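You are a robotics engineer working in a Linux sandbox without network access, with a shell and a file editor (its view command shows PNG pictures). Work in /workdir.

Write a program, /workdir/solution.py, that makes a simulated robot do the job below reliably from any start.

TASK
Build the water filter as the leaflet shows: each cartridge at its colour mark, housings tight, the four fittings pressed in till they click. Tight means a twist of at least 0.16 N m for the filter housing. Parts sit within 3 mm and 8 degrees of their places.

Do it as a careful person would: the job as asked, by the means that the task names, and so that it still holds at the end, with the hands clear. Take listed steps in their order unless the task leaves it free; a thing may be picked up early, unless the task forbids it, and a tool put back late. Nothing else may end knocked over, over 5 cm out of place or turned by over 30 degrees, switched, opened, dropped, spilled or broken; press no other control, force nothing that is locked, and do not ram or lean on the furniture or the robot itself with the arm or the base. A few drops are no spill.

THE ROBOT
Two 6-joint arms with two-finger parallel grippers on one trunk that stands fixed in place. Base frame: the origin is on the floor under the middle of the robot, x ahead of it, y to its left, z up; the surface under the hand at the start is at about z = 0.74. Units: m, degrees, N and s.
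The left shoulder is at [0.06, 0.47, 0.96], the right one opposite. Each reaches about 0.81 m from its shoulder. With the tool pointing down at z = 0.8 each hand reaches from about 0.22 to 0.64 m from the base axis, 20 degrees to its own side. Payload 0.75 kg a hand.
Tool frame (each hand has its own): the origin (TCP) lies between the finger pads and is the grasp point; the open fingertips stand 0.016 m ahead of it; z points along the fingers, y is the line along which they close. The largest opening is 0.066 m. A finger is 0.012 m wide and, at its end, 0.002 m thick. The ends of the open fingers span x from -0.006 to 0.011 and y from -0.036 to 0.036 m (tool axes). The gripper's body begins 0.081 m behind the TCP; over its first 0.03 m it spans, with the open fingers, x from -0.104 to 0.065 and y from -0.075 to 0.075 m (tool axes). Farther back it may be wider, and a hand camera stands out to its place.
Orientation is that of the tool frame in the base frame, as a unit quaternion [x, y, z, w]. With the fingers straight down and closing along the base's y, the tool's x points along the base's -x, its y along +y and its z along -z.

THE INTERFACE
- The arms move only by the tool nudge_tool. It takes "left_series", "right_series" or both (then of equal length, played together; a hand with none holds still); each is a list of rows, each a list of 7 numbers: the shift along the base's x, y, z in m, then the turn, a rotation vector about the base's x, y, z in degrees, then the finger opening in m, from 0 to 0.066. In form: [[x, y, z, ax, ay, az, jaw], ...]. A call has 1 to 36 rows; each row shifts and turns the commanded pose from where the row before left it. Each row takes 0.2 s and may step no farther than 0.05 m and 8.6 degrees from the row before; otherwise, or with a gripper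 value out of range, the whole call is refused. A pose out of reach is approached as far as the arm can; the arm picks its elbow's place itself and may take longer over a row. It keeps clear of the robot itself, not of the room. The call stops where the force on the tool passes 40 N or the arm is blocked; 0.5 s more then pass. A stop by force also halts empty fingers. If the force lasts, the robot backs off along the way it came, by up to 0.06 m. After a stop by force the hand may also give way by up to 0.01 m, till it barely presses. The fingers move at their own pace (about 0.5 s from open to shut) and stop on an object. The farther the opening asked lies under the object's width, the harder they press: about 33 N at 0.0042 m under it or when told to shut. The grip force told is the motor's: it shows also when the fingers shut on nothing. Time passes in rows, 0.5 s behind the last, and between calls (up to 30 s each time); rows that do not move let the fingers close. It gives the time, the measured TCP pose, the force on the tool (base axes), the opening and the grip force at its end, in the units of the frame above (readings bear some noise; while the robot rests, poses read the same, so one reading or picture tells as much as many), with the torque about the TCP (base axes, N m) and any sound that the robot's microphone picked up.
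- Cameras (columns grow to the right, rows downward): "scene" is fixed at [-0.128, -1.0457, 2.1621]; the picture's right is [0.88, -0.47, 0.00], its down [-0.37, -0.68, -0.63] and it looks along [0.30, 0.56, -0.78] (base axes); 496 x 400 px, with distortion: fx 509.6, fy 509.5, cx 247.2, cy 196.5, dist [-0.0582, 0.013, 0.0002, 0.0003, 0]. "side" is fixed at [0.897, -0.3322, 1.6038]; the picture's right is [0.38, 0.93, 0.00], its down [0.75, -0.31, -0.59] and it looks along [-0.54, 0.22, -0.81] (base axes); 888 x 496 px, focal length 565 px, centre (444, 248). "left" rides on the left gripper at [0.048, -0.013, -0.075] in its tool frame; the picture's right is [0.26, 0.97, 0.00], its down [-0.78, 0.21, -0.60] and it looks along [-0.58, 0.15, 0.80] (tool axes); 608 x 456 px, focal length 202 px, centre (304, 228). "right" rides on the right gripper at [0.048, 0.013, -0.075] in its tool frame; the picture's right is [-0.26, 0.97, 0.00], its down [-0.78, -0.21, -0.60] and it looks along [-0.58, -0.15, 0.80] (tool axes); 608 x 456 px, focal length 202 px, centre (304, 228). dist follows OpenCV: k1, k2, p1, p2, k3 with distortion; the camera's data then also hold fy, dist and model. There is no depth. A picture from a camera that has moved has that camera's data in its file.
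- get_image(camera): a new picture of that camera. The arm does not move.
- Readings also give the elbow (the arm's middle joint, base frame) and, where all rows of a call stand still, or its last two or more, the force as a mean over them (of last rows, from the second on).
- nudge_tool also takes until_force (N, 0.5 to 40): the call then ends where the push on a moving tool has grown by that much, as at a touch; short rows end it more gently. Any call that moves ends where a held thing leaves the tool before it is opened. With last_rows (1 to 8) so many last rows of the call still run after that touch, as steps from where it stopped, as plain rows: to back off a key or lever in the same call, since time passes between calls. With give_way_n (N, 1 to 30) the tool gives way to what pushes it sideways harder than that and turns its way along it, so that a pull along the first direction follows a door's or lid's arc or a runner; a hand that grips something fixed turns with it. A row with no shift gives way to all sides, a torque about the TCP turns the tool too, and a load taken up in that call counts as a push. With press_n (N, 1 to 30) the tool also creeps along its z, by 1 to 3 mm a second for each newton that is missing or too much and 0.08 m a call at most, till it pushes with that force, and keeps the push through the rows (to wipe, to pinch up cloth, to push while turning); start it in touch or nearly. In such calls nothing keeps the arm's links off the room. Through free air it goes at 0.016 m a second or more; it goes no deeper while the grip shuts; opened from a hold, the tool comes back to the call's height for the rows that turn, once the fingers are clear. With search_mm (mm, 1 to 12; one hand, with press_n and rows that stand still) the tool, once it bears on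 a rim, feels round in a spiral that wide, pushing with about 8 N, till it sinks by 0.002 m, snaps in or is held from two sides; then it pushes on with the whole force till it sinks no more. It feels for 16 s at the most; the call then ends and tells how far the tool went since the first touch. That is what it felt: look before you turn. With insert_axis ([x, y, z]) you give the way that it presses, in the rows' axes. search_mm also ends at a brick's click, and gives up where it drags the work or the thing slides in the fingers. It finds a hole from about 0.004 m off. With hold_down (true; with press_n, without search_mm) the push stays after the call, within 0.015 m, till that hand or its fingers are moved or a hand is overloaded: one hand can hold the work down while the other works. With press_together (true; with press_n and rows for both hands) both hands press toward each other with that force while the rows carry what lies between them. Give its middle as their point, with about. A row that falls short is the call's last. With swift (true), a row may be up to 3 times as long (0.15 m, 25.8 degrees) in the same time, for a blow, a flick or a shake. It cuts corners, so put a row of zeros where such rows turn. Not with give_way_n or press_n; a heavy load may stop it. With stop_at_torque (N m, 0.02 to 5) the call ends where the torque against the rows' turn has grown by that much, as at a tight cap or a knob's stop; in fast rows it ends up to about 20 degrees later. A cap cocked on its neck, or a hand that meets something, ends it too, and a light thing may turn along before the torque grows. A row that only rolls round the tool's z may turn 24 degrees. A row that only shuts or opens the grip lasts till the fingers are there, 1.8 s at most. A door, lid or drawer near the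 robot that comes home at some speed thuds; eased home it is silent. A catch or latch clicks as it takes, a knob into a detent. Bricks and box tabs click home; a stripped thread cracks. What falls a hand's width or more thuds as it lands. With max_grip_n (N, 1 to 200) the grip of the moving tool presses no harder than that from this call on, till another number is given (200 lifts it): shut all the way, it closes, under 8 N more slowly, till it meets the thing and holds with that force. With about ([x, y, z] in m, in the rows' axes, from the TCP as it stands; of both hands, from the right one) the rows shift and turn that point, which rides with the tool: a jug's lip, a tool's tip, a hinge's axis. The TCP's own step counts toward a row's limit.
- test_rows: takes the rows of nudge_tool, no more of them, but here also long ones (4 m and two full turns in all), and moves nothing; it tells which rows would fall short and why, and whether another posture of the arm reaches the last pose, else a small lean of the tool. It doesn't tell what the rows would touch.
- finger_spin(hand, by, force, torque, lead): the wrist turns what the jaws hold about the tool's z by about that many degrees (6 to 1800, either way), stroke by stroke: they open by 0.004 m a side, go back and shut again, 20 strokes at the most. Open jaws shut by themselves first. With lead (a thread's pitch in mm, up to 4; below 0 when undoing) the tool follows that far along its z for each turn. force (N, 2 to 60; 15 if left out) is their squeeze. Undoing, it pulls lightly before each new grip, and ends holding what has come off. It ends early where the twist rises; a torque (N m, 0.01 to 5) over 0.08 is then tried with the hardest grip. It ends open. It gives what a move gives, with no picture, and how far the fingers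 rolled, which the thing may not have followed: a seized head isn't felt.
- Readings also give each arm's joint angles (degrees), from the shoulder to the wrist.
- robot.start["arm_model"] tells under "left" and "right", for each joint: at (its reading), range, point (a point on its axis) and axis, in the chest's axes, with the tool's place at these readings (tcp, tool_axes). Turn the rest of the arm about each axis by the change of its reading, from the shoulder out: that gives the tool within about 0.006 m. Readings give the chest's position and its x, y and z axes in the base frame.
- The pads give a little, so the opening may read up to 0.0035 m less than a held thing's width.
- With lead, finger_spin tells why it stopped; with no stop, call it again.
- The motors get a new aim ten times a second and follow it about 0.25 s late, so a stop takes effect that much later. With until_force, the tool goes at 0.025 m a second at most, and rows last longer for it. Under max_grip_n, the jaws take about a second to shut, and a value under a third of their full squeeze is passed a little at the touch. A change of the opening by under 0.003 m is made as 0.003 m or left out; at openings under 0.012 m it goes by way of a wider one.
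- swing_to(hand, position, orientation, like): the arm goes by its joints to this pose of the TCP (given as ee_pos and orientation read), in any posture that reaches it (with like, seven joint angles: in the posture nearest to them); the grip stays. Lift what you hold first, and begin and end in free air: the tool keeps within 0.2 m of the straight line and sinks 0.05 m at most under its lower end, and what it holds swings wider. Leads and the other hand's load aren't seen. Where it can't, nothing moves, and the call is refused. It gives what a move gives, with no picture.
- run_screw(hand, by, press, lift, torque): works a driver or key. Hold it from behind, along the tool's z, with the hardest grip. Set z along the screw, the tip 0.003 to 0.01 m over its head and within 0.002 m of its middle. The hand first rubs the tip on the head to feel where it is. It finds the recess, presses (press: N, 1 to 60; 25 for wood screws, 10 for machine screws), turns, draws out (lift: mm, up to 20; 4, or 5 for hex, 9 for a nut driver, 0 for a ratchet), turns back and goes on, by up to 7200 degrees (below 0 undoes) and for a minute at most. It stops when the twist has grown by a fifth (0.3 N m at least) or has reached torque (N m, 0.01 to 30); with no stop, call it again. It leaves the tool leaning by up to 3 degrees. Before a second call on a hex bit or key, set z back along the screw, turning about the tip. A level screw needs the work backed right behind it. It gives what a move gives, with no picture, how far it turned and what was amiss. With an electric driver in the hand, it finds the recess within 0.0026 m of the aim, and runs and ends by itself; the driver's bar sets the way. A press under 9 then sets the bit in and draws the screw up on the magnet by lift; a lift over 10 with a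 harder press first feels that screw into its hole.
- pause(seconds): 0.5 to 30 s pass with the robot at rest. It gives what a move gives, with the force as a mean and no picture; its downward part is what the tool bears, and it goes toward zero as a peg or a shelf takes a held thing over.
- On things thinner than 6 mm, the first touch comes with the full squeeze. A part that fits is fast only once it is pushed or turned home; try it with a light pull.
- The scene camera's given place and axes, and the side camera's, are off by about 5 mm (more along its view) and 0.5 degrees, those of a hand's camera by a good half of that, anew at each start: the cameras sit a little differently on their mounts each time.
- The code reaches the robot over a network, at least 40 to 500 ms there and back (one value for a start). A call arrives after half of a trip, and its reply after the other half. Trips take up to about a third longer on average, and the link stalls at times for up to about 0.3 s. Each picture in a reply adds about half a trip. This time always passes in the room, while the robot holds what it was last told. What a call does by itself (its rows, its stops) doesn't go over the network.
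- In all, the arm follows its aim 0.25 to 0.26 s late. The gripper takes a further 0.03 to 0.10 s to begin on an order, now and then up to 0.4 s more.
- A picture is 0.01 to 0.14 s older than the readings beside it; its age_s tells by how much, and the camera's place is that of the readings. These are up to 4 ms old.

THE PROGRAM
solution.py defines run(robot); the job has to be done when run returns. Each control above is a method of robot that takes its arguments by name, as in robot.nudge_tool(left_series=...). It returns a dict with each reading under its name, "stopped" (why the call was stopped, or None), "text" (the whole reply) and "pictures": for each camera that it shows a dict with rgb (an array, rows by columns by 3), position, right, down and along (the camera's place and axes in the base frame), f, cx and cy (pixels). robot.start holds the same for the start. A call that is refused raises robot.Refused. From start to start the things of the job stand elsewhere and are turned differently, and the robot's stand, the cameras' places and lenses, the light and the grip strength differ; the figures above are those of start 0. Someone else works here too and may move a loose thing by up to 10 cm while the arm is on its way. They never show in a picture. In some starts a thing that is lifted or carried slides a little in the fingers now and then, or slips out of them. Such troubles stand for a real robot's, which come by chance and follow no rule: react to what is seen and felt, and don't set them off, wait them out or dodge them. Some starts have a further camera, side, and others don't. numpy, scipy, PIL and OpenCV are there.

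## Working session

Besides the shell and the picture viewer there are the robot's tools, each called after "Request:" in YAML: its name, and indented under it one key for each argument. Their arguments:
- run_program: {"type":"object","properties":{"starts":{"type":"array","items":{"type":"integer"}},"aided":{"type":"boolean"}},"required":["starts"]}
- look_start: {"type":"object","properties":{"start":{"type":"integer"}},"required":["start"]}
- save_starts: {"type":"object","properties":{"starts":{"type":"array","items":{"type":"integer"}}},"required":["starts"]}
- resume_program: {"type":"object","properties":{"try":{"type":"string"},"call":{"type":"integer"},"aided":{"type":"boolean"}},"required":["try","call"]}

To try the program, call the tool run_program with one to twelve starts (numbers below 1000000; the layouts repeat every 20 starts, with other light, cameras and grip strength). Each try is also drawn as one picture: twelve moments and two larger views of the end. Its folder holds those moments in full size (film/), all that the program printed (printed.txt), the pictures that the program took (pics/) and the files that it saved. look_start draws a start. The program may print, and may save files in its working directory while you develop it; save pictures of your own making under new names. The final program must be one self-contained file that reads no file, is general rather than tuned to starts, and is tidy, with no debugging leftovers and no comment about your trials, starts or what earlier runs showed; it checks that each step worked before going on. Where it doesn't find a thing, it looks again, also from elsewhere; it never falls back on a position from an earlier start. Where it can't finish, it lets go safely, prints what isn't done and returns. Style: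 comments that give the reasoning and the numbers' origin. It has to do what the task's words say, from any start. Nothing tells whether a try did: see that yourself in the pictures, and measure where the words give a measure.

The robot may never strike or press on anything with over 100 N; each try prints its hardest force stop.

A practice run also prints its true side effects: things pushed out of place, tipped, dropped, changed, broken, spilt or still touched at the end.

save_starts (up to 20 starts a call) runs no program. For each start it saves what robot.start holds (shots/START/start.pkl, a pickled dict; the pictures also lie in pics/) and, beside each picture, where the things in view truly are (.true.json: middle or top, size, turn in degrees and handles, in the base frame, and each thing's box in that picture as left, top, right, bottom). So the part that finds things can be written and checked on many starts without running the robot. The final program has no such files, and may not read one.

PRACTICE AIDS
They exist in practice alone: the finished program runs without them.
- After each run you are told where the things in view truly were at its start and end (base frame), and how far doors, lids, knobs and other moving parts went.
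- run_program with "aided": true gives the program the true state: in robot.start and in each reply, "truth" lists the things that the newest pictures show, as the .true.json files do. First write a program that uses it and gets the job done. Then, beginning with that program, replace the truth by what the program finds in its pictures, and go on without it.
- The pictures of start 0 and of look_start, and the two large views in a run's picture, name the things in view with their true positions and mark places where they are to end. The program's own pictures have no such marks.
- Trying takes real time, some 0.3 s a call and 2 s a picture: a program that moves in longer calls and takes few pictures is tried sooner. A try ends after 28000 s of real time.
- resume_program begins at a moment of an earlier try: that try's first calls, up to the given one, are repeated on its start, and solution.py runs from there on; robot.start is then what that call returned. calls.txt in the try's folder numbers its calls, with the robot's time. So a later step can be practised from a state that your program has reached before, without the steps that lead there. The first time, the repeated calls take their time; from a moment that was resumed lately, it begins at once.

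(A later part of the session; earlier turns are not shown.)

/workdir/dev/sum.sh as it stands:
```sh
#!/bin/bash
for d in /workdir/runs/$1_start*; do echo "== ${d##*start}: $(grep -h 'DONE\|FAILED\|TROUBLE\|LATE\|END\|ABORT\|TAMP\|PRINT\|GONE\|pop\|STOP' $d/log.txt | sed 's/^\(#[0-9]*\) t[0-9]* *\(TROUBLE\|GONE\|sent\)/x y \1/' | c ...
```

Request:
run_program:
  starts: [211,218,217,215,209,203,202,207,213,216,201,212]
  aided: true

```text
start 211: the program ran to its end; ended at 355 s after 156 calls; force stops 0; side effects: none; picture: runs/036_start211/film.png
truly, at the start (base frame, m): housing seal middle [0.421, 0.048, 0.765], turned -90.0 degrees; white sediment cartridge middle [0.547, 0.268, 0.793], turned 172.0 degrees; blue end plug middle [0.499, 0.075, 0.763], turned 106.0 degrees; housing seal middle [0.421, -0.04, 0.765], turned -90.0 degrees; black carbon cartridge middle [0.526, 0.368, 0.793], turned -79.0 degrees; blue end plug middle [0.504, 0.185, 0.763], turned 175.0 degrees; housing seal middle [0.421, -0.128, 0.765], turned -90.0 degrees; orange scale cartridge middle [0.443, 0.124, 0.793], turned -133.0 degrees; blue end plug middle [0.549, 0.185, 0.763], turned 90.0 degrees; filter housing middle [0.64, 0.205, 0.779], turned 31.0 degrees; filter housing middle [0.611, 0.285, 0.8], turned -90.0 degrees; filter housing middle [0.666, -0.31, 0.777], turned -144.0 degrees; chrome spout middle [0.611, -0.38, 0.822], turned -90.0 degrees; black handwheel middle [0.513, -0.305, 0.761], turned -105.0 degrees; inlet elbow middle [0.414, -0.363, 0.759], turned 90.0 degrees; flow meter middle [0.383, -0.191, 0.769], turned -129.0 degrees
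truly, at the end (base frame, m): housing seal middle [0.421, 0.048, 0.765], turned -90.0 degrees; white sediment cartridge middle [0.61, 0.075, 0.829], turned 111.0 degrees; blue end plug middle [0.61, 0.075, 0.871], turned 95.0 degrees; housing seal middle [0.421, -0.04, 0.765], turned -90.0 degrees; black carbon cartridge middle [0.61, -0.012, 0.829], turned -94.0 degrees; blue end plug middle [0.609, -0.012, 0.871], turned 145.0 degrees; housing seal middle [0.421, -0.128, 0.765], turned -90.0 degrees; orange scale cartridge middle [0.61, -0.099, 0.829], turned 179.0 degrees; blue end plug middle [0.61, -0.099, 0.871], turned 36.0 degrees; filter housing middle [0.64, 0.205, 0.779], turned 31.0 degrees; filter housing middle [0.611, 0.285, 0.8], turned -90.0 degrees; filter housing middle [0.666, -0.31, 0.777], turned -144.0 degrees; chrome spout middle [0.611, -0.38, 0.822], turned -90.0 degrees; black handwheel middle [0.513, -0.305, 0.761], turned -105.0 degrees; inlet elbow middle [0.413, -0.363, 0.759], turned 88.0 degrees; flow meter middle [0.383, -0.191, 0.769], turned -129.0 degrees

start 218: the program ran to its end; ended at 424 s after 162 calls; force stops 0; side effects: none; picture: runs/036_start218/film.png
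truly, at the start (base frame, m): housing seal middle [0.421, 0.048, 0.765], turned -90.0 degrees; white sediment cartridge middle [0.508, 0.249, 0.793], turned -90.0 degrees; blue end plug middle [0.444, 0.257, 0.763], turned -35.0 degrees; housing seal middle [0.421, -0.04, 0.765], turned -90.0 degrees; black carbon cartridge middle [0.433, 0.355, 0.793], turned 163.0 degrees; blue end plug middle [0.652, 0.295, 0.763], turned -29.0 degrees; housing seal middle [0.421, -0.128, 0.765], turned -90.0 degrees; orange scale cartridge middle [0.49, 0.164, 0.793], turned 168.0 degrees; blue end plug middle [0.391, 0.215, 0.763], turned -122.0 degrees; filter housing middle [0.645, 0.182, 0.778], turned 63.0 degrees; filter housing middle [0.593, 0.289, 0.779], turned 34.0 degrees; filter housing middle [0.607, -0.27, 0.779], turned 15.0 degrees; chrome spout middle [0.611, -0.38, 0.822], turned -90.0 degrees; black handwheel middle [0.507, -0.408, 0.761], turned 32.0 degrees; inlet elbow middle [0.492, 0.051, 0.759], turned 137.0 degrees; flow meter middle [0.667, -0.342, 0.769], turned -164.0 degrees
truly, at the end (base frame, m): housing seal middle [0.421, 0.048, 0.765], turned -90.0 degrees; white sediment cartridge middle [0.61, 0.075, 0.829], turned -46.0 degrees; blue end plug middle [0.61, -0.012, 0.871], turned -19.0 degrees; housing seal middle [0.421, -0.04, 0.765], turned -90.0 degrees; black carbon cartridge middle [0.61, -0.012, 0.829], turned -155.0 degrees; blue end plug middle [0.446, 0.251, 0.763], turned -142.0 degrees; housing seal middle [0.421, -0.128, 0.765], turned -90.0 degrees; orange scale cartridge middle [0.61, -0.099, 0.829], turned -131.0 degrees; blue end plug middle [0.61, 0.075, 0.871], turned -176.0 degrees; filter housing middle [0.645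, 0.182, 0.778], turned 63.0 degrees; filter housing middle [0.593, 0.289, 0.779], turned 34.0 degrees; filter housing middle [0.607, -0.27, 0.779], turned 15.0 degrees; chrome spout middle [0.611, -0.38, 0.822], turned -90.0 degrees; black handwheel middle [0.507, -0.408, 0.761], turned 33.0 degrees; inlet elbow middle [0.492, 0.051, 0.759], turned 136.0 degrees; flow meter middle [0.667, -0.342, 0.769], turned -164.0 degrees

start 217: the program ran to its end; ended at 381 s after 149 calls; force stops 0; side effects: filter elbow is still touched; picture: runs/036_start217/film.png
truly, at the start (base frame, m): housing seal middle [0.421, 0.198, 0.765], turned -90.0 degrees; white sediment cartridge middle [0.502, 0.384, 0.793], turned 144.0 degrees; blue end plug middle [0.359, 0.361, 0.753], turned -87.0 degrees; housing seal middle [0.421, 0.11, 0.765], turned -90.0 degrees; black carbon cartridge middle [0.453, 0.592, 0.758], turned 3.0 degrees; blue end plug middle [0.387, 0.258, 0.763], turned 102.0 degrees; housing seal middle [0.421, 0.022, 0.765], turned -90.0 degrees; orange scale cartridge middle [0.475, 0.283, 0.793], turned 139.0 degrees; blue end plug middle [0.508, 0.444, 0.763], turned 114.0 degrees; filter housing middle [0.611, 0.335, 0.8], turned -90.0 degrees; filter housing middle [0.588, 0.429, 0.779], turned -40.0 degrees; filter housing middle [0.529, -0.152, 0.779], turned 43.0 degrees; chrome spout middle [0.611, -0.23, 0.822], turned -90.0 degrees; black handwheel middle [0.501, -0.262, 0.761], turned -94.0 degrees; inlet elbow middle [0.675, -0.2, 0.755], turned 18.0 degrees; flow meter middle [0.679, -0.157, 0.758], turned 84.0 degrees
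truly, at the end (base frame, m): housing seal middle [0.421, 0.198, 0.765], turned -90.0 degrees; white sediment cartridge middle [0.502, 0.384, 0.793], turned 145.0 degrees; blue end plug middle [0.359, 0.361, 0.753], turned -87.0 degrees; housing seal middle [0.421, 0.11, 0.765], turned -90.0 degrees; black carbon cartridge middle [0.453, 0.592, 0.758], turned 3.0 degrees; blue end plug middle [0.387, 0.258, 0.763], turned 102.0 degrees; housing seal middle [0.421, 0.022, 0.765], turned -90.0 degrees; orange scale cartridge middle [0.475, 0.283, 0.793], turned 140.0 degrees; blue end plug middle [0.508, 0.444, 0.763], turned 114.0 degrees; filter housing middle [0.611, 0.335, 0.8], turned -90.0 degrees; filter housing middle [0.588, 0.429, 0.779], turned -40.0 degrees; filter housing middle [0.529, -0.152, 0.779], turned 43.0 degrees; chrome spout middle [0.654, -0.029, 0.858], turned -12.0 degrees; black handwheel middle [0.501, -0.262, 0.761], turned -93.0 degrees; inlet elbow middle [0.467, -0.186, 0.802], turned -7.0 degrees; flow meter middle [0.431, -0.085, 0.769], turned 37.0 degrees

start 215: the program ran to its end; ended at 353 s after 153 calls; force stops 0; side effects: filter meter is still touched; picture: runs/036_start215/film.png
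truly, at the start (base frame, m): housing seal middle [0.371, 0.198, 0.765], turned -90.0 degrees; white sediment cartridge middle [0.428, 0.419, 0.793], turned -1.0 degrees; blue end plug middle [0.392, 0.33, 0.763], turned 9.0 degrees; housing seal middle [0.371, 0.11, 0.765], turned -90.0 degrees; black carbon cartridge middle [0.439, 0.51, 0.793], turned 51.0 degrees; blue end plug middle [0.308, 0.346, 0.753], turned -93.0 degrees; housing seal middle [0.371, 0.022, 0.765], turned -90.0 degrees; orange scale cartridge middle [0.458, 0.325, 0.793], turned -90.0 degrees; blue end plug middle [0.343, 0.414, 0.763], turned -164.0 degrees; filter housing middle [0.628, 0.354, 0.776], turned 35.0 degrees; filter housing middle [0.592, 0.453, 0.778], turned 20.0 degrees; filter housing middle [0.476, -0.133, 0.779], turned 71.0 degrees; chrome spout middle [0.561, -0.23, 0.822], turned -90.0 degrees; black handwheel middle [0.434, -0.214, 0.761], turned 162.0 degrees; inlet elbow middle [0.509, -0.251, 0.759], turned -177.0 degrees; flow meter middle [0.609, -0.218, 0.769], turned -42.0 degrees
truly, at the end (base frame, m): housing seal middle [0.371, 0.198, 0.765], turned -90.0 degrees; white sediment cartridge middle [0.428, 0.419, 0.793], turned -1.0 degrees; blue end plug middle [0.392, 0.33, 0.763], turned 9.0 degrees; black carbon cartridge middle [0.439, 0.51, 0.793], turned 51.0 degrees; blue end plug middle [0.308, 0.346, 0.753], turned -93.0 degrees; housing seal middle [0.371, 0.022, 0.765], turned -90.0 degrees; orange scale cartridge middle [0.458, 0.325, 0.793], turned -90.0 degrees; blue end plug middle [0.343, 0.414, 0.763], turned -164.0 degrees; filter housing middle [0.629, 0.354, 0.776], turned 35.0 degrees; filter housing middle [0.592, 0.453,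 0.778], turned 20.0 degrees; filter housing middle [0.476, -0.133, 0.779], turned 71.0 degrees; chrome spout middle [0.553, -0.23, 0.822], turned -101.0 degrees; black handwheel middle [0.434, -0.214, 0.761], turned 162.0 degrees; inlet elbow middle [0.492, 0.182, 0.804], turned -88.0 degrees; flow meter middle [0.498, 0.091, 0.82], turned -87.0 degrees; water filter base middle [0.544, 0.11, 0.78], turned -90.0 degrees

start 209: the program ran to its end; ended at 413 s after 169 calls; force stops 0; side effects: filter spout is still touched; picture: runs/036_start209/film.png
truly, at the start (base frame, m): housing seal middle [0.421, 0.148, 0.765], turned -90.0 degrees; white sediment cartridge middle [0.508, 0.349, 0.793], turned -90.0 degrees; blue end plug middle [0.641, 0.349, 0.763], turned -93.0 degrees; housing seal middle [0.421, 0.06, 0.765], turned -90.0 degrees; black carbon cartridge middle [0.488, 0.457, 0.793], turned 22.0 degrees; blue end plug middle [0.419, 0.34, 0.763], turned 66.0 degrees; housing seal middle [0.421, -0.028, 0.765], turned -90.0 degrees; orange scale cartridge middle [0.527, 0.294, 0.793], turned 105.0 degrees; blue end plug middle [0.394, 0.392, 0.763], turned -20.0 degrees; filter housing middle [0.611, 0.285, 0.8], turned -90.0 degrees; filter housing middle [0.579, 0.421, 0.779], turned 76.0 degrees; filter housing middle [0.562, -0.257, 0.779], turned 0.0 degrees; chrome spout middle [0.611, -0.28, 0.822], turned -90.0 degrees; black handwheel middle [0.664, -0.186, 0.761], turned -142.0 degrees; inlet elbow middle [0.5, 0.148, 0.759], turned -67.0 degrees; flow meter middle [0.58, -0.188, 0.769], turned 80.0 degrees
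truly, at the end (base frame, m): housing seal middle [0.421, 0.148, 0.765], turned -90.0 degrees; white sediment cartridge middle [0.508, 0.349, 0.793], turned -90.0 degrees; blue end plug middle [0.641, 0.349, 0.763], turned -93.0 degrees; housing seal middle [0.421, 0.06, 0.765], turned -90.0 degrees; black carbon cartridge middle [0.488, 0.457, 0.793], turned 22.0 degrees; blue end plug middle [0.419, 0.34, 0.763], turned 66.0 degrees; housing seal middle [0.421, -0.028, 0.765], turned -90.0 degrees; orange scale cartridge middle [0.527, 0.294, 0.793], turned 105.0 degrees; blue end plug middle [0.394, 0.392, 0.763], turned -20.0 degrees; filter housing middle [0.611, 0.285, 0.8], turned -90.0 degrees; filter housing middle [0.579, 0.421, 0.779], turned 76.0 degrees; filter housing middle [0.562, -0.257, 0.779], turned 0.0 degrees; chrome spout middle [0.624, -0.102, 0.857], turned -91.0 degrees; black handwheel middle [0.664, -0.186, 0.761], turned -142.0 degrees; inlet elbow middle [0.542, 0.132, 0.804], turned -91.0 degrees; flow meter middle [0.55, 0.044, 0.801], turned -90.0 degrees

start 203: the program ran to its end; ended at 306 s after 133 calls; force stops 0; side effects: none; picture: runs/036_start203/film.png
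truly, at the start (base frame, m): housing seal middle [0.421, -0.002, 0.765], turned -90.0 degrees; white sediment cartridge middle [0.507, 0.183, 0.793], turned -52.0 degrees; blue end plug middle [0.445, 0.161, 0.763], turned 156.0 degrees; housing seal middle [0.421, -0.09, 0.765], turned -90.0 degrees; black carbon cartridge middle [0.528, 0.276, 0.793], turned 28.0 degrees; blue end plug middle [0.496, 0.043, 0.763], turned -154.0 degrees; housing seal middle [0.421, -0.178, 0.765], turned -90.0 degrees; orange scale cartridge middle [0.389, 0.122, 0.793], turned 115.0 degrees; blue end plug middle [0.399, 0.216, 0.763], turned 118.0 degrees; filter housing middle [0.611, 0.135, 0.8], turned -90.0 degrees; filter housing middle [0.613, 0.231, 0.779], turned 36.0 degrees; filter housing middle [0.722, -0.319, 0.768], turned 28.0 degrees; chrome spout middle [0.611, -0.43, 0.822], turned -90.0 degrees; black handwheel middle [0.559, -0.392, 0.761], turned -35.0 degrees; inlet elbow middle [0.504, -0.073, 0.759], turned -157.0 degrees; flow meter middle [0.482, -0.14, 0.769], turned -9.0 degrees
truly, at the end (base frame, m): housing seal middle [0.421, -0.002, 0.765], turned -90.0 degrees; white sediment cartridge middle [0.507, 0.183, 0.793], turned -52.0 degrees; blue end plug middle [0.445, 0.161, 0.763], turned 156.0 degrees; housing seal middle [0.421, -0.09, 0.765], turned -90.0 degrees; black carbon cartridge middle [0.528, 0.276, 0.793], turned 28.0 degrees; blue end plug middle [0.496, 0.043, 0.763], turned -154.0 degrees; housing seal middle [0.421, -0.178, 0.765], turned -90.0 degrees; orange scale cartridge middle [0.389, 0.122, 0.793], turned 115.0 degrees; blue end plug middle [0.399, 0.216, 0.763], turned 118.0 degrees; filter housing middle [0.611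, 0.135, 0.8], turned -90.0 degrees; filter housing middle [0.613, 0.231, 0.779], turned 36.0 degrees; filter housing middle [0.722, -0.319, 0.768], turned 28.0 degrees; chrome spout middle [0.623, -0.252, 0.856], turned -91.0 degrees; black handwheel middle [0.559, -0.392, 0.761], turned -35.0 degrees; inlet elbow middle [0.542, -0.018, 0.804], turned -88.0 degrees; flow meter middle [0.55, -0.106, 0.801], turned -92.0 degrees

start 202: the program ran to its end; ended at 348 s after 142 calls; force stops 0; side effects: none; picture: runs/036_start202/film.png
truly, at the start (base frame, m): housing seal middle [0.321, 0.148, 0.765], turned -90.0 degrees; white sediment cartridge middle [0.44, 0.374, 0.793], turned -171.0 degrees; blue end plug middle [0.363, 0.207, 0.763], turned 105.0 degrees; housing seal middle [0.321, 0.06, 0.765], turned -90.0 degrees; black carbon cartridge middle [0.41, 0.538, 0.758], turned 0.0 degrees; blue end plug middle [0.636, 0.415, 0.752], turned -7.0 degrees; housing seal middle [0.321, -0.028, 0.765], turned -90.0 degrees; orange scale cartridge middle [0.408, 0.275, 0.793], turned -90.0 degrees; blue end plug middle [0.308, 0.346, 0.762], turned 22.0 degrees; filter housing middle [0.511, 0.285, 0.8], turned -90.0 degrees; filter housing middle [0.511, 0.385, 0.8], turned -90.0 degrees; filter housing middle [0.535, -0.162, 0.779], turned 48.0 degrees; chrome spout middle [0.511, -0.28, 0.822], turned -90.0 degrees; black handwheel middle [0.425, -0.249, 0.761], turned -24.0 degrees; inlet elbow middle [0.38, -0.034, 0.759], turned -171.0 degrees; flow meter middle [0.363, -0.088, 0.769], turned -8.0 degrees
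truly, at the end (base frame, m): housing seal middle [0.321, 0.148, 0.765], turned -90.0 degrees; white sediment cartridge middle [0.44, 0.374, 0.793], turned -171.0 degrees; blue end plug middle [0.363, 0.207, 0.763], turned 105.0 degrees; housing seal middle [0.321, 0.06, 0.765], turned -90.0 degrees; black carbon cartridge middle [0.41, 0.538, 0.758], turned 0.0 degrees; blue end plug middle [0.636, 0.415, 0.752], turned -7.0 degrees; housing seal middle [0.321, -0.028, 0.765], turned -90.0 degrees; orange scale cartridge middle [0.408, 0.275, 0.793], turned -90.0 degrees; blue end plug middle [0.308, 0.346, 0.762], turned 22.0 degrees; filter housing middle [0.511, 0.285, 0.8], turned -90.0 degrees; filter housing middle [0.511, 0.385, 0.8], turned -90.0 degrees; filter housing middle [0.535, -0.162, 0.779], turned 48.0 degrees; chrome spout middle [0.523, -0.102, 0.856], turned -92.0 degrees; black handwheel middle [0.425, -0.249, 0.761], turned -24.0 degrees; inlet elbow middle [0.441, 0.132, 0.804], turned -90.0 degrees; flow meter middle [0.45, 0.044, 0.801], turned -90.0 degrees

start 207: the program ran to its end; ended at 369 s after 147 calls; force stops 0; side effects: none; picture: runs/036_start207/film.png
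truly, at the start (base frame, m): housing seal middle [0.321, 0.198, 0.765], turned -90.0 degrees; white sediment cartridge middle [0.408, 0.399, 0.793], turned -90.0 degrees; blue end plug middle [0.583, 0.327, 0.752], turned 172.0 degrees; housing seal middle [0.321, 0.11, 0.765], turned -90.0 degrees; black carbon cartridge middle [0.304, 0.468, 0.793], turned 36.0 degrees; blue end plug middle [0.348, 0.391, 0.763], turned -52.0 degrees; housing seal middle [0.321, 0.022, 0.765], turned -90.0 degrees; orange scale cartridge middle [0.408, 0.325, 0.793], turned -90.0 degrees; blue end plug middle [0.645, 0.385, 0.752], turned -83.0 degrees; filter housing middle [0.511, 0.335, 0.8], turned -90.0 degrees; filter housing middle [0.511, 0.435, 0.8], turned -90.0 degrees; filter housing middle [0.472, -0.124, 0.779], turned 38.0 degrees; chrome spout middle [0.511, -0.23, 0.822], turned -90.0 degrees; black handwheel middle [0.348, -0.269, 0.761], turned 15.0 degrees; inlet elbow middle [0.546, -0.193, 0.759], turned 1.0 degrees; flow meter middle [0.374, -0.215, 0.769], turned 96.0 degrees
truly, at the end (base frame, m): housing seal middle [0.321, 0.198, 0.765], turned -90.0 degrees; white sediment cartridge middle [0.408, 0.399, 0.793], turned -90.0 degrees; blue end plug middle [0.583, 0.327, 0.752], turned 172.0 degrees; housing seal middle [0.321, 0.11, 0.765], turned -90.0 degrees; black carbon cartridge middle [0.304, 0.468, 0.793], turned 36.0 degrees; blue end plug middle [0.348, 0.391, 0.763], turned -52.0 degrees; housing seal middle [0.321, 0.022, 0.765], turned -90.0 degrees; orange scale cartridge middle [0.408, 0.325, 0.793], turned -90.0 degrees; blue end plug middle [0.645, 0.385, 0.752], turned -83.0 degrees; filter housing middle [0.511, 0.335, 0.8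], turned -90.0 degrees; filter housing middle [0.511, 0.435, 0.8], turned -90.0 degrees; filter housing middle [0.472, -0.124, 0.779], turned 38.0 degrees; chrome spout middle [0.522, -0.052, 0.856], turned -93.0 degrees; black handwheel middle [0.348, -0.269, 0.761], turned 15.0 degrees; inlet elbow middle [0.442, 0.182, 0.804], turned -88.0 degrees; flow meter middle [0.45, 0.094, 0.801], turned -91.0 degrees

start 213: the program ran to its end; ended at 336 s after 139 calls; force stops 0; side effects: none; picture: runs/036_start213/film.png
truly, at the start (base frame, m): housing seal middle [0.371, 0.198, 0.765], turned -90.0 degrees; white sediment cartridge middle [0.427, 0.408, 0.793], turned -99.0 degrees; blue end plug middle [0.432, 0.274, 0.763], turned 102.0 degrees; housing seal middle [0.371, 0.11, 0.765], turned -90.0 degrees; black carbon cartridge middle [0.348, 0.487, 0.793], turned 11.0 degrees; blue end plug middle [0.677, 0.4, 0.752], turned 171.0 degrees; housing seal middle [0.371, 0.022, 0.765], turned -90.0 degrees; orange scale cartridge middle [0.382, 0.328, 0.793], turned -100.0 degrees; blue end plug middle [0.363, 0.406, 0.763], turned 75.0 degrees; filter housing middle [0.552, 0.343, 0.779], turned -20.0 degrees; filter housing middle [0.561, 0.435, 0.8], turned -90.0 degrees; filter housing middle [0.561, -0.115, 0.8], turned -90.0 degrees; chrome spout middle [0.561, -0.23, 0.822], turned -90.0 degrees; black handwheel middle [0.35, -0.069, 0.761], turned 9.0 degrees; inlet elbow middle [0.503, -0.268, 0.759], turned -90.0 degrees; flow meter middle [0.476, -0.18, 0.769], turned 179.0 degrees
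truly, at the end (base frame, m): housing seal middle [0.371, 0.198, 0.765], turned -90.0 degrees; white sediment cartridge middle [0.427, 0.408, 0.793], turned -99.0 degrees; blue end plug middle [0.432, 0.274, 0.763], turned 102.0 degrees; housing seal middle [0.371, 0.11, 0.765], turned -90.0 degrees; black carbon cartridge middle [0.348, 0.487, 0.793], turned 11.0 degrees; blue end plug middle [0.677, 0.4, 0.752], turned 171.0 degrees; housing seal middle [0.371, 0.022, 0.765], turned -90.0 degrees; orange scale cartridge middle [0.382, 0.328, 0.793], turned -100.0 degrees; blue end plug middle [0.363, 0.406, 0.763], turned 75.0 degrees; filter housing middle [0.552, 0.343, 0.779], turned -20.0 degrees; filter housing middle [0.561, 0.435, 0.8], turned -90.0 degrees; filter housing middle [0.561, -0.115, 0.8], turned -90.0 degrees; chrome spout middle [0.574, -0.052, 0.856], turned -90.0 degrees; black handwheel middle [0.35, -0.069, 0.761], turned 9.0 degrees; inlet elbow middle [0.491, 0.182, 0.804], turned -90.0 degrees; flow meter middle [0.5, 0.094, 0.801], turned -89.0 degrees

start 216: the program ran to its end; ended at 409 s after 165 calls; force stops 0; side effects: filter spout is still touched; picture: runs/036_start216/film.png
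truly, at the start (base frame, m): housing seal middle [0.371, 0.148, 0.765], turned -90.0 degrees; white sediment cartridge middle [0.476, 0.332, 0.793], turned -179.0 degrees; blue end plug middle [0.43, 0.188, 0.763], turned -31.0 degrees; housing seal middle [0.371, 0.06, 0.765], turned -90.0 degrees; black carbon cartridge middle [0.402, 0.467, 0.793], turned -108.0 degrees; blue end plug middle [0.636, 0.297, 0.751], turned -167.0 degrees; housing seal middle [0.371, -0.028, 0.765], turned -90.0 degrees; orange scale cartridge middle [0.39, 0.286, 0.793], turned 170.0 degrees; blue end plug middle [0.385, 0.368, 0.763], turned -146.0 degrees; filter housing middle [0.561, 0.285, 0.8], turned -90.0 degrees; filter housing middle [0.537, 0.392, 0.779], turned -37.0 degrees; filter housing middle [0.526, -0.224, 0.779], turned -13.0 degrees; chrome spout middle [0.561, -0.28, 0.822], turned -90.0 degrees; black handwheel middle [0.444, 0.048, 0.761], turned -33.0 degrees; inlet elbow middle [0.376, -0.228, 0.759], turned 11.0 degrees; flow meter middle [0.683, -0.211, 0.758], turned -171.0 degrees
truly, at the end (base frame, m): housing seal middle [0.371, 0.148, 0.765], turned -90.0 degrees; white sediment cartridge middle [0.476, 0.332, 0.793], turned -179.0 degrees; blue end plug middle [0.43, 0.188, 0.763], turned -31.0 degrees; housing seal middle [0.371, 0.06, 0.765], turned -90.0 degrees; black carbon cartridge middle [0.402, 0.467, 0.793], turned -108.0 degrees; blue end plug middle [0.636, 0.297, 0.751], turned -167.0 degrees; housing seal middle [0.371, -0.028, 0.765], turned -90.0 degrees; orange scale cartridge middle [0.39, 0.286, 0.793], turned 170.0 degrees; blue end plug middle [0.385, 0.368, 0.763], turned -146.0 degrees; filter housing middle [0.561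, 0.285, 0.8], turned -90.0 degrees; filter housing middle [0.537, 0.392, 0.779], turned -37.0 degrees; filter housing middle [0.526, -0.224, 0.779], turned -13.0 degrees; chrome spout middle [0.572, -0.103, 0.861], turned -92.0 degrees; black handwheel middle [0.444, 0.048, 0.761], turned -33.0 degrees; inlet elbow middle [0.491, 0.132, 0.804], turned -90.0 degrees; flow meter middle [0.5, 0.044, 0.801], turned -89.0 degrees

start 201: the program ran to its end; ended at 311 s after 125 calls; force stops 0; side effects: none; picture: runs/036_start201/film.png
truly, at the start (base frame, m): housing seal middle [0.321, 0.198, 0.765], turned -90.0 degrees; white sediment cartridge middle [0.408, 0.399, 0.793], turned -90.0 degrees; blue end plug middle [0.328, 0.259, 0.763], turned -14.0 degrees; housing seal middle [0.321, 0.11, 0.765], turned -90.0 degrees; black carbon cartridge middle [0.408, 0.473, 0.793], turned -90.0 degrees; blue end plug middle [0.628, 0.369, 0.752], turned 168.0 degrees; housing seal middle [0.321, 0.022, 0.765], turned -90.0 degrees; orange scale cartridge middle [0.392, 0.289, 0.793], turned 79.0 degrees; blue end plug middle [0.452, 0.308, 0.763], turned -161.0 degrees; filter housing middle [0.511, 0.335, 0.8], turned -90.0 degrees; filter housing middle [0.556, 0.437, 0.777], turned -98.0 degrees; filter housing middle [0.627, -0.297, 0.768], turned 124.0 degrees; chrome spout middle [0.511, -0.23, 0.822], turned -90.0 degrees; black handwheel middle [0.399, 0.024, 0.761], turned -86.0 degrees; inlet elbow middle [0.349, -0.156, 0.759], turned 124.0 degrees; flow meter middle [0.564, -0.094, 0.769], turned -60.0 degrees
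truly, at the end (base frame, m): housing seal middle [0.321, 0.198, 0.765], turned -90.0 degrees; white sediment cartridge middle [0.408, 0.399, 0.793], turned -90.0 degrees; blue end plug middle [0.328, 0.259, 0.763], turned -14.0 degrees; housing seal middle [0.321, 0.11, 0.765], turned -90.0 degrees; black carbon cartridge middle [0.408, 0.473, 0.793], turned -90.0 degrees; blue end plug middle [0.628, 0.369, 0.752], turned 168.0 degrees; housing seal middle [0.321, 0.022, 0.765], turned -90.0 degrees; orange scale cartridge middle [0.392, 0.289, 0.793], turned 79.0 degrees; blue end plug middle [0.452, 0.308, 0.763], turned -161.0 degrees; filter housing middle [0.511, 0.335, 0.8], turned -90.0 degrees; filter housing middle [0.556, 0.437, 0.777], turned -98.0 degrees; filter housing middle [0.627, -0.297, 0.768], turned 124.0 degrees; chrome spout middle [0.523, -0.053, 0.856], turned -92.0 degrees; black handwheel middle [0.399, 0.024, 0.761], turned -86.0 degrees; inlet elbow middle [0.441, 0.182, 0.804], turned -89.0 degrees; flow meter middle [0.45, 0.094, 0.801], turned -92.0 degrees

start 212: the program ran to its end; ended at 374 s after 135 calls; force stops 0; side effects: none; picture: runs/036_start212/film.png
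truly, at the start (base frame, m): housing seal middle [0.321, 0.048, 0.765], turned -90.0 degrees; white sediment cartridge middle [0.411, 0.269, 0.793], turned 22.0 degrees; blue end plug middle [0.351, 0.131, 0.763], turned 59.0 degrees; housing seal middle [0.321, -0.04, 0.765], turned -90.0 degrees; black carbon cartridge middle [0.343, 0.357, 0.793], turned 11.0 degrees; blue end plug middle [0.592, 0.22, 0.753], turned 90.0 degrees; housing seal middle [0.321, -0.128, 0.765], turned -90.0 degrees; orange scale cartridge middle [0.408, 0.175, 0.793], turned -90.0 degrees; blue end plug middle [0.353, 0.288, 0.763], turned 80.0 degrees; filter housing middle [0.511, 0.185, 0.8], turned -90.0 degrees; filter housing middle [0.511, 0.285, 0.8], turned -90.0 degrees; filter housing middle [0.552, -0.275, 0.778], turned 101.0 degrees; chrome spout middle [0.511, -0.38, 0.822], turned -90.0 degrees; black handwheel middle [0.38, -0.248, 0.761], turned 165.0 degrees; inlet elbow middle [0.435, -0.274, 0.759], turned 141.0 degrees; flow meter middle [0.447, -0.333, 0.769], turned 165.0 degrees
truly, at the end (base frame, m): housing seal middle [0.321, 0.048, 0.765], turned -90.0 degrees; white sediment cartridge middle [0.411, 0.269, 0.793], turned 22.0 degrees; blue end plug middle [0.351, 0.131, 0.763], turned 59.0 degrees; housing seal middle [0.321, -0.04, 0.765], turned -90.0 degrees; black carbon cartridge middle [0.343, 0.357, 0.793], turned 11.0 degrees; blue end plug middle [0.592, 0.22, 0.753], turned 90.0 degrees; housing seal middle [0.321, -0.128, 0.765], turned -90.0 degrees; orange scale cartridge middle [0.408, 0.175, 0.793], turned -90.0 degrees; blue end plug middle [0.353, 0.288, 0.763], turned 80.0 degrees; filter housing middle [0.511, 0.185, 0.8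], turned -90.0 degrees; filter housing middle [0.511, 0.285, 0.8], turned -90.0 degrees; filter housing middle [0.552, -0.275, 0.778], turned 101.0 degrees; chrome spout middle [0.523, -0.202, 0.856], turned -92.0 degrees; black handwheel middle [0.38, -0.248, 0.761], turned 165.0 degrees; inlet elbow middle [0.441, 0.032, 0.804], turned -89.0 degrees; flow meter middle [0.45, -0.056, 0.801], turned -91.0 degrees
```

```bash
cd /workdir; bash dev/sum.sh 036 | cut -c1-300; grep -h "drew" runs/036_*/log.txt | awk '{print $4,$6}' | sort | uniq -c; grep "drew" runs/036_*/log.txt | awk '$6>2' | cut -c1-170; grep -h stock runs/036_*/log.txt | cut -c1-200
```

```text
== 201: elb12:94 met13:49 spo14:76 END cpu 67 wall 1103 
== 202: elb12:118 met13:58 spo14:74 END cpu 73 wall 1274 
== 203: elb12:96 met13:58 spo14:64 END cpu 73 wall 1188 
== 207: elb12:138 met13:70 spo14:65 END cpu 68 wall 1309 
== 209: elb12:154 met13:109 LATE END cpu 61 wall 1357 
== 211: bla3:70 whi4:41 ora5:34 plu6:36 plu7:29 plu8:56 END cpu 76 wall 1238 
== 212: elb12:141 met13:58 spo14:69 END cpu 57 wall 1209 
== 213: elb12:123 met13:47 spo14:74 END cpu 67 wall 1241 
== 215: #83 elbow slipped out of the fingers elb12:223 LATE END cpu 69 wall 1377 
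== 216: elb12:102 met13:159 LATE END cpu 59 wall 1357 
== 217: #40 no room to grasp elbow #68 no way to carry elbow to its place LATE END cpu 136 wall 1359 
== 218: bla3:66 whi4:43 ora5:74 plu6:52 plu7:41 LATE END cpu 78 wall 1359 
     32 True 1
     30 True 2
      6 True 3
runs/036_start203/log.txt:#120 t282   drew True calls 3 F [1.5, 0.8, -3.2] off [0.8 -0.1 27.1]
runs/036_start209/log.txt:#157 t396   drew True calls 3 F [3.3, 1.7, -3.2] off [-1.5 0.2 24.9]
runs/036_start213/log.txt:#72 t193   drew True calls 3 F [0.0, -1.5, -2.8] off [-1.0 0.7 24.5]
runs/036_start216/log.txt:#127 t325   drew True calls 3 F [0.8, -0.4, -2.5] off [-0.9 0.2 24.1]
runs/036_start216/log.txt:#157 t398   drew True calls 3 F [0.5, 1.1, -4.6] off [0.1 -0.9 27.3]
runs/036_start217/log.txt:#55 t163   drew True calls 3 F [6.1, 5.0, -2.2] off [-0.4 -1.4 24.7]
#40 t86 stock ora1.26 plu1.21 plu0.98 plu0.83 hou0.98 hou0.91 hou0.85 bla1.20 sea1.04 sea1.02 sea0.98 whi1.36 han1.13 elb1.16 met0.79 spo0.87 ['whi', 'bla', 'ora']
#40 t90 stock ora1.33 plu1.32 plu1.23 plu1.06 hou0.88 hou0.86 hou0.92 bla1.02 sea1.06 sea1.06 sea0.87 whi1.32 han1.05 elb1.26 met1.05 spo0.82 ['whi', 'bla', 'ora']
#40 t84 stock ora0.95 plu1.34 plu1.30 plu1.18 hou1.03 hou0.79 hou0.71 bla1.33 sea0.94 sea0.86 sea0.90 whi1.20 han0.93 elb1.19 met1.04 spo0.79 ['whi', 'bla', 'ora']
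#40 t90 stock ora1.47 plu1.34 plu1.01 plu1.00 hou1.03 hou0.95 hou0.91 bla1.02 sea1.03 sea0.99 sea0.94 whi1.37 han1.11 elb1.08 met1.07 spo0.80 ['whi', 'bla', 'ora']
#40 t88 stock ora1.46 plu1.34 plu1.33 plu1.16 hou0.99 hou0.97 hou0.82 bla1.24 sea1.09 sea1.06 sea0.96 whi1.33 han0.87 elb1.41 met1.00 spo0.96 ['whi', 'bla', 'ora']
#40 t84 stock ora1.16 plu1.30 plu1.30 plu1.27 hou0.90 hou0.86 hou0.80 bla1.10 sea1.12 sea0.97 sea0.91 whi1.22 han1.01 elb1.24 met0.78 spo0.84 ['whi', 'bla', 'ora']
#40 t99 stock ora1.36 plu1.43 plu1.29 plu1.06 hou1.02 hou0.91 hou0.87 bla1.10 sea1.05 sea1.07 sea0.94 whi1.23 han1.07 elb1.21 met1.13 spo0.96 ['whi', 'bla', 'ora']
#40 t86 stock ora1.22 plu1.41 plu1.37 plu0.93 hou1.02 hou0.90 hou0.88 bla0.92 sea1.10 sea1.03 sea0.89 whi1.36 han1.03 elb1.24 met1.07 spo0.83 ['whi', 'bla', 'ora']
#40 t84 stock ora1.41 plu1.35 plu1.30 plu0.73 hou1.05 hou0.91 hou0.83 bla1.08 sea1.06 sea1.02 sea0.92 whi1.42 han1.04 elb1.20 met0.79 spo0.82 ['whi', 'bla', 'ora']
#40 t88 stock ora1.32 plu1.32 plu1.27 plu1.05 hou1.03 hou0.95 hou0.88 bla0.98 sea1.08 sea1.05 sea0.88 whi1.33 han1.23 elb1.25 met0.90 spo0.95 ['whi', 'bla', 'ora']
#40 t85 stock ora1.43 plu1.15 plu0.97 plu0.79 hou1.02 hou0.95 hou0.87 bla1.20 sea1.09 sea1.08 sea0.94 whi1.25 han1.10 elb0.66 met1.06 spo0.83 ['whi', 'bla', 'ora']
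#40 t95 stock ora1.38 plu1.34 plu1.16 plu1.20 hou1.11 hou1.02 hou1.00 bla1.05 sea1.12 sea0.96 sea1.01 whi1.41 han1.14 elb1.27 met0.90 spo0.84 ['whi', 'bla', 'ora']
```

```bash
cd /workdir; for k in 215 217; do echo == $k; grep -v "LOW\|let go\|CHECKP\|push 1 \|drew True calls [12] " runs/036_start$k/log.txt | cut -c1-160 | grep -v inhand | head -70; done
```

```text
== 215
#40 t84 stock ora1.41 plu1.35 plu1.30 plu0.73 hou1.05 hou0.91 hou0.83 bla1.08 sea1.06 sea1.02 sea0.92 whi1.42 han1.04 elb1.20 met0.79 spo0.82 ['whi', 'bla', 'or
#40 t84 STEP elb12 [138.8 -361.5 8.2] tilt 90 wall 364
#40 t84  route elbow 25.6 right row 488 [([79, -168, 8], 90), ([88, 44, 8], 90), ([129, 72, 33], 0)] 
#42 t121   confirm True 0.97 moved [-0.5 0.4 0.0] T-B[0.1 -0.4 -0.2] t90/90 y-177/75
#44 t125   hold w6.5 lean 15 T-B[1.0 -0.9 -0.2] t90/90 y-145/75
#46 t127  route elbow 21.0 right row 488 [([79, -168, 8], 90), ([88, 44, 8], 90), ([129, 72, 33], 0)] 
#51 t143  route elbow 17.2 left row 226 [([88, 44, 8], 90), ([129, 72, 33], 0)] 
#54 t153   confirm True 0.73 moved [-1.6 -2.3 0.2] T-B[-0.3 1.4 -0.2] t90/90 y-36/-148
#57 t159   hold w32.1 lean 15 T-B[0.8 0.5 -0.2] t90/90 y149/-148
#59 t161  route elbow 14.2 left row 226 [([88, 44, 8], 90), ([129, 72, 33], 0)] 
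#63 t172  route elbow 10.5 left row 161 [([129, 72, 33], 0)] 
#65 t180   confirm True 0.94 moved [0.2 -0.3 -0.1] T-B[-0.4 -0.1 0.1] t90/90 y26/-79
#70 t188   hold w30.8 lean 30 T-B[0.2 -0.1 6.1] t89/90 y99/-79
#72 t190  route elbow 8.1 left row 174 [([129, 72, 33], 0)] 
#76 t201   push 1.5 err [3.1 -0.5 4.4 -0.1 -0.9 0.3] T-B[-7.6 0.8 0.3] t1/1 y-164/79 Fz6.3 
#81 t208   push 1.5 err [2.3 -1.2 4.3 0.1 -0.6 0.0] T-B[-7.8 0.5 0.5] t1/1 y-161/79 Fz6.6 
#83 t211   push 1.5 err [0.5 0.1 -0.2 0.4 0.1 0.0] T-B[-27.0 5.3 -3.9] t20/0 y-95/79 Fz2.1 
#83 t211 TROUBLE the elbow slipped out of the fingers
#83 t211  recover
#86 t216 STEP elb12 [130.5 81.2 61.0] tilt 0 wall 800
#90 t224    seek 2 q1.33 [42.9 112.6 8.1] T-B[1.5 -0.1 -0.1] t90/90 y161/56
#90 t224   hunted elbow q1.33 [42.9 112.6 8.1] T-B[1.5 -0.1 -0.1] t90/90 y161/56
#90 t224  route elbow 11.7 left row 159 [([129, 71, 33], 0)] 
#92 t231   confirm True 0.93 moved [1.2 -0.3 0.2] T-B[0.3 0.2 -0.2] t90/90 y161/56
#95 t236   hold w32.2 lean 15 T-B[0.3 0.1 1.8] t90/90 y-124/56
#97 t238  route elbow 8.3 left row 161 [([129, 72, 33], 0)] 
#102 t250   push 1.5 err [1.2 0.4 6.1 0.2 -0.4 0.6] T-B[-1.3 -2.0 -1.3] t1/0 y-122/141 Fz8.9 
#107 t257   push 1.5 err [0.5 -0.7 8.1 -0.0 -0.7 0.4] T-B[-2.5 -2.4 -1.3] t1/1 y-122/141 Fz9.7 
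#109 t260   push 1.5 err [1.0 -1.1 8.2 0.2 -0.8 0.0] T-B[-2.3 -2.8 -1.5] t1/1 y-122/140 Fz9.9 
#112 t265   push 1.5 err [1.5 -1.7 8.2 0.1 -0.7 0.2] T-B[-1.6 -2.0 -1.4] t1/1 y-122/141 Fz9.7 
#114 t268   push 1.5 err [1.0 0.6 0.1 -0.2 -0.5 -0.1] T-B[-2.1 -2.1 -1.2] t1/1 y-122/140 Fz2.2 
#117 t274  route elbow 1.9 left row 25  
#119 t280   confirm True 0.47 moved [1.0 -1.1 -1.6] T-B[0.5 -0.1 2.1] t0/2 y-122/148
#121 t284   hold w14.6 lean 2 T-B[0.2 0.5 2.1] t2/2 y-120/148
#124 t288  route elbow 0.6 left row 23  
#130 t298   push 1.5 err [-0.2 0.4 -0.8 0.1 0.1 -0.0] T-B[-0.0 -0.3 0.6] t1/0 y-88/180 Fz1.5 
#132 t300   push 5 err [0.1 0.0 0.2 0.1 0.2 -0.0] T-B[-0.4 -0.1 0.7] t1/0 y-88/180 Fz11.9 
#133 t302   push 12 err [-0.1 0.0 0.2 0.1 0.2 -0.0] T-B[-0.2 -0.0 0.7] t1/0 y-88/180 Fz8.0 
#134 t303   push 18 err [-0.3 0.4 0.3 -0.1 -0.1 0.0] T-B[-0.1 -0.3 0.6] t1/0 y-88/180 Fz12.8 
#135 t304   sent l {'may_stop': True}  {'heard': 'snap'}
#135 t304   push 24 err [-0.0 0.6 -0.4 -0.1 -0.1 0.0] T-B[-0.4 -0.5 0.3] t1/0 y-88/180 Fz24.6 
#136 t308 DONE elb12 in 223
#136 t308 STEP met13 [237.8 -328.3 18.0] tilt 0 wall 1199
#141 t323    seek 2 q0.79 [238.2 -328.4 18.0] T-B[0.2 -0.0 -0.0] t0/0 y-42/48
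#141 t323   hunted meter q0.79 [238.2 -328.4 18.0] T-B[0.2 -0.0 -0.0] t0/0 y-42/48
#141 t323  route meter 35.0 right row 195 [([130, -17, 33], 0)] 2s
#143 t333   confirm True 0.47 moved [-0.2 -0.5 0.1] T-B[0.4 0.5 -0.2] t0/1 y-42/44
#147 t340   hold w30.3 lean 59 T-B[0.4 0.5 -0.2] t0/1 y-43/44
#150 t344  route meter 2.1 right row 0  
#153 t353 LATE
#153 t353 END cpu 69 wall 1377
== 217
#40 t85 stock ora1.43 plu1.15 plu0.97 plu0.79 hou1.02 hou0.95 hou0.87 bla1.20 sea1.09 sea1.08 sea0.94 whi1.25 han1.10 elb0.66 met1.06 spo0.83 ['whi', 'bla', 'or
#40 t85 STEP elb12 [251.1 -316.7 7.3] tilt 116 wall 407
#40 t85 TROUBLE no room to grasp the elbow
#40 t85  make room for elbow
#48 t139    seek 4 q0.95 [190.3 -338.9 70.8] T-B[0.2 -1.5 0.2] t4/4 y-90/-90
#48 t139   hunted spout q0.95 [190.3 -338.9 70.8] T-B[0.2 -1.5 0.2] t4/4 y-90/-90
#48 t139  route spout 2.0 right row 156  
#50 t154   confirm True 0.43 moved [0.0 0.0 0.0] T-B[0.2 -1.5 0.2] t4/4 y-90/-90
#52 t158   hold w8.8 lean 43 T-B[1.1 -0.6 1.2] t3/4 y-90/-90
#55 t163   drew True calls 3 F [6.1, 5.0, -2.2] off [-0.4 -1.4 24.7]
#56 t163  route spout 0.8 right row 156  
#60 t172   push 1.5 err [-1.2 -0.4 -5.5 -0.4 0.4 0.2] T-B[0.3 0.8 0.7] t1/1 y-12/-12 Fz2.7 
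#62 t176  route elbow 52.1 right row 526 [([128, -347, 14], 90), ([10, -196, 0], 0)] 3s
#64 t184   confirm False 0.16 moved [0.0 0.0 0.0] T-B[4.4 6.3 -3.3] t99/116 y17/-106
#68 t194    seek 2 q0.84 [254.2 -310.1 5.3] T-B[1.3 -0.3 -1.3] t99/100 y17/38
#68 t194   hunted elbow q0.84 [254.2 -310.1 5.3] T-B[1.3 -0.3 -1.3] t99/100 y17/38
#68 t194 TROUBLE no way to carry the elbow to its place
#68 t194  make room for elbow
#68 t194  route meter 2.4 right row 807  
#70 t212   confirm True 0.50 moved [0.0 -0.4 -0.1] T-B[0.5 0.1 0.0] t0/1 y84/177
#72 t216   hold w30.2 lean 44 T-B[0.4 0.1 0.0] t0/1 y83/177
#75 t220  route meter 0.7 right row 230  
#80 t232   push 1.5 err [-0.5 0.1 -0.4 -0.2 0.1 0.3] T-B[0.0 0.0 -1.7] t1/0 y37/131 Fz2.8 
#83 t238  route elbow 69.6 right row 434 [([172, -352, 14], 90), ([71, -126, 14], 90), ([129, 72, 33], 0)] 
#85 t244   confirm True 0.65 moved [0.2 -0.1 0.0] T-B[1.1 -0.3 -1.4] t99/102 y17/40
#88 t250   hold w6.7 lean 35 T-B[1.1 1.2 -1.0] t100/102 y11/40
#90 t252  route elbow 38.4 right row 434 [([172, -352, 14], 90), ([71, -126, 14], 90), ([129, 72, 33], 0)] 
#94 t263  route elbow 29.0 right row 382 [([71, -126, 14], 90), ([129, 72, 33], 0)] 
#96 t268   confirm True 0.62 moved [1.1 -0.1 -0.0] T-B[-0.1 0.1 0.0] t90/90 y-165/85
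#100 t275   hold w6.5 lean 30 T-B[0.0 -0.0 0.0] t90/90 y52/85
#102 t277  route elbow 24.3 right row 105 [([71, -126, 14], 90), ([129, 72, 33], 0)] 
#106 t288  route elbow 30.0 right row 201 [([-11, -334, 8], 90), ([45, -290, 0], 0), ([129, -17, 33], 0)] 
#108 t291   confirm True 0.81 moved [1.0 0.2 0.1] T-B[-0.0 -1.0 -0.1] t90/90 y-80/165
#110 t295   hold w32.0 lean 30 T-B[0.4 -0.1 -0.1] t90/90 y168/165
#112 t297  route elbow 27.0 right row 201 [([-11, -334, 8], 90), ([45, -290, 0], 0), ([129, -17, 33], 0)] 
#116 t310  route elbow 23.0 right row 209 [([45, -290, 0], 0), ([129, -17, 33], 0)] 
#118 t314   confirm True 0.92 moved [-2.4 -0.7 0.0] T-B[1.0 0.3 -0.0] t90/90 y180/72
#121 t320   hold w32.0 lean 30 T-B[-0.2 0.4 -0.0] t90/90 y-107/72
#123 t322  route elbow 19.6 right row 174 [([45, -290, 0], 0), ([129, -17, 33], 0)] 
#130 t337   push 1.5 err [-0.7 0.9 -1.9 -0.2 -0.1 -0.1] T-B[1.1 -1.6 0.4] t1/0 y-69/-161 Fz2.5 
#133 t342  route elbow 13.3 right row 65 [([128, -17, 33], 0)] 
#136 t353   confirm False 0.28 moved [0.0 0.0 0.0] T-B[-0.5 -0.7 -0.5] t2/0 y-69/-161
#140 t364    seek 2 q1.16 [36.4 -293.6 20.4] T-B[0.0 0.1 -0.4] t2/0 y-69/-159
#140 t364   hunted elbow q1.16 [36.4 -293.6 20.4] T-B[0.0 0.1 -0.4] t2/0 y-69/-159
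#140 t364  route elbow 18.2 right row 73 [([45, -290, 0], 0), ([129, -17, 33], 0)] 
#142 t369   confirm True 0.87 moved [-0.2 0.3 -0.1] T-B[0.2 -0.2 -0.3] t2/0 y-69/-159
#144 t373   hold w14.7 lean 0 T-B[0.2 -0.0 -0.3] t2/0 y-69/-159
#147 t377  route elbow 16.7 right row 25 [([45, -290, 0], 0), ([129, -17, 33], 0)] 
#149 t381 LATE
#149 t381 END cpu 136 wall 1359
```

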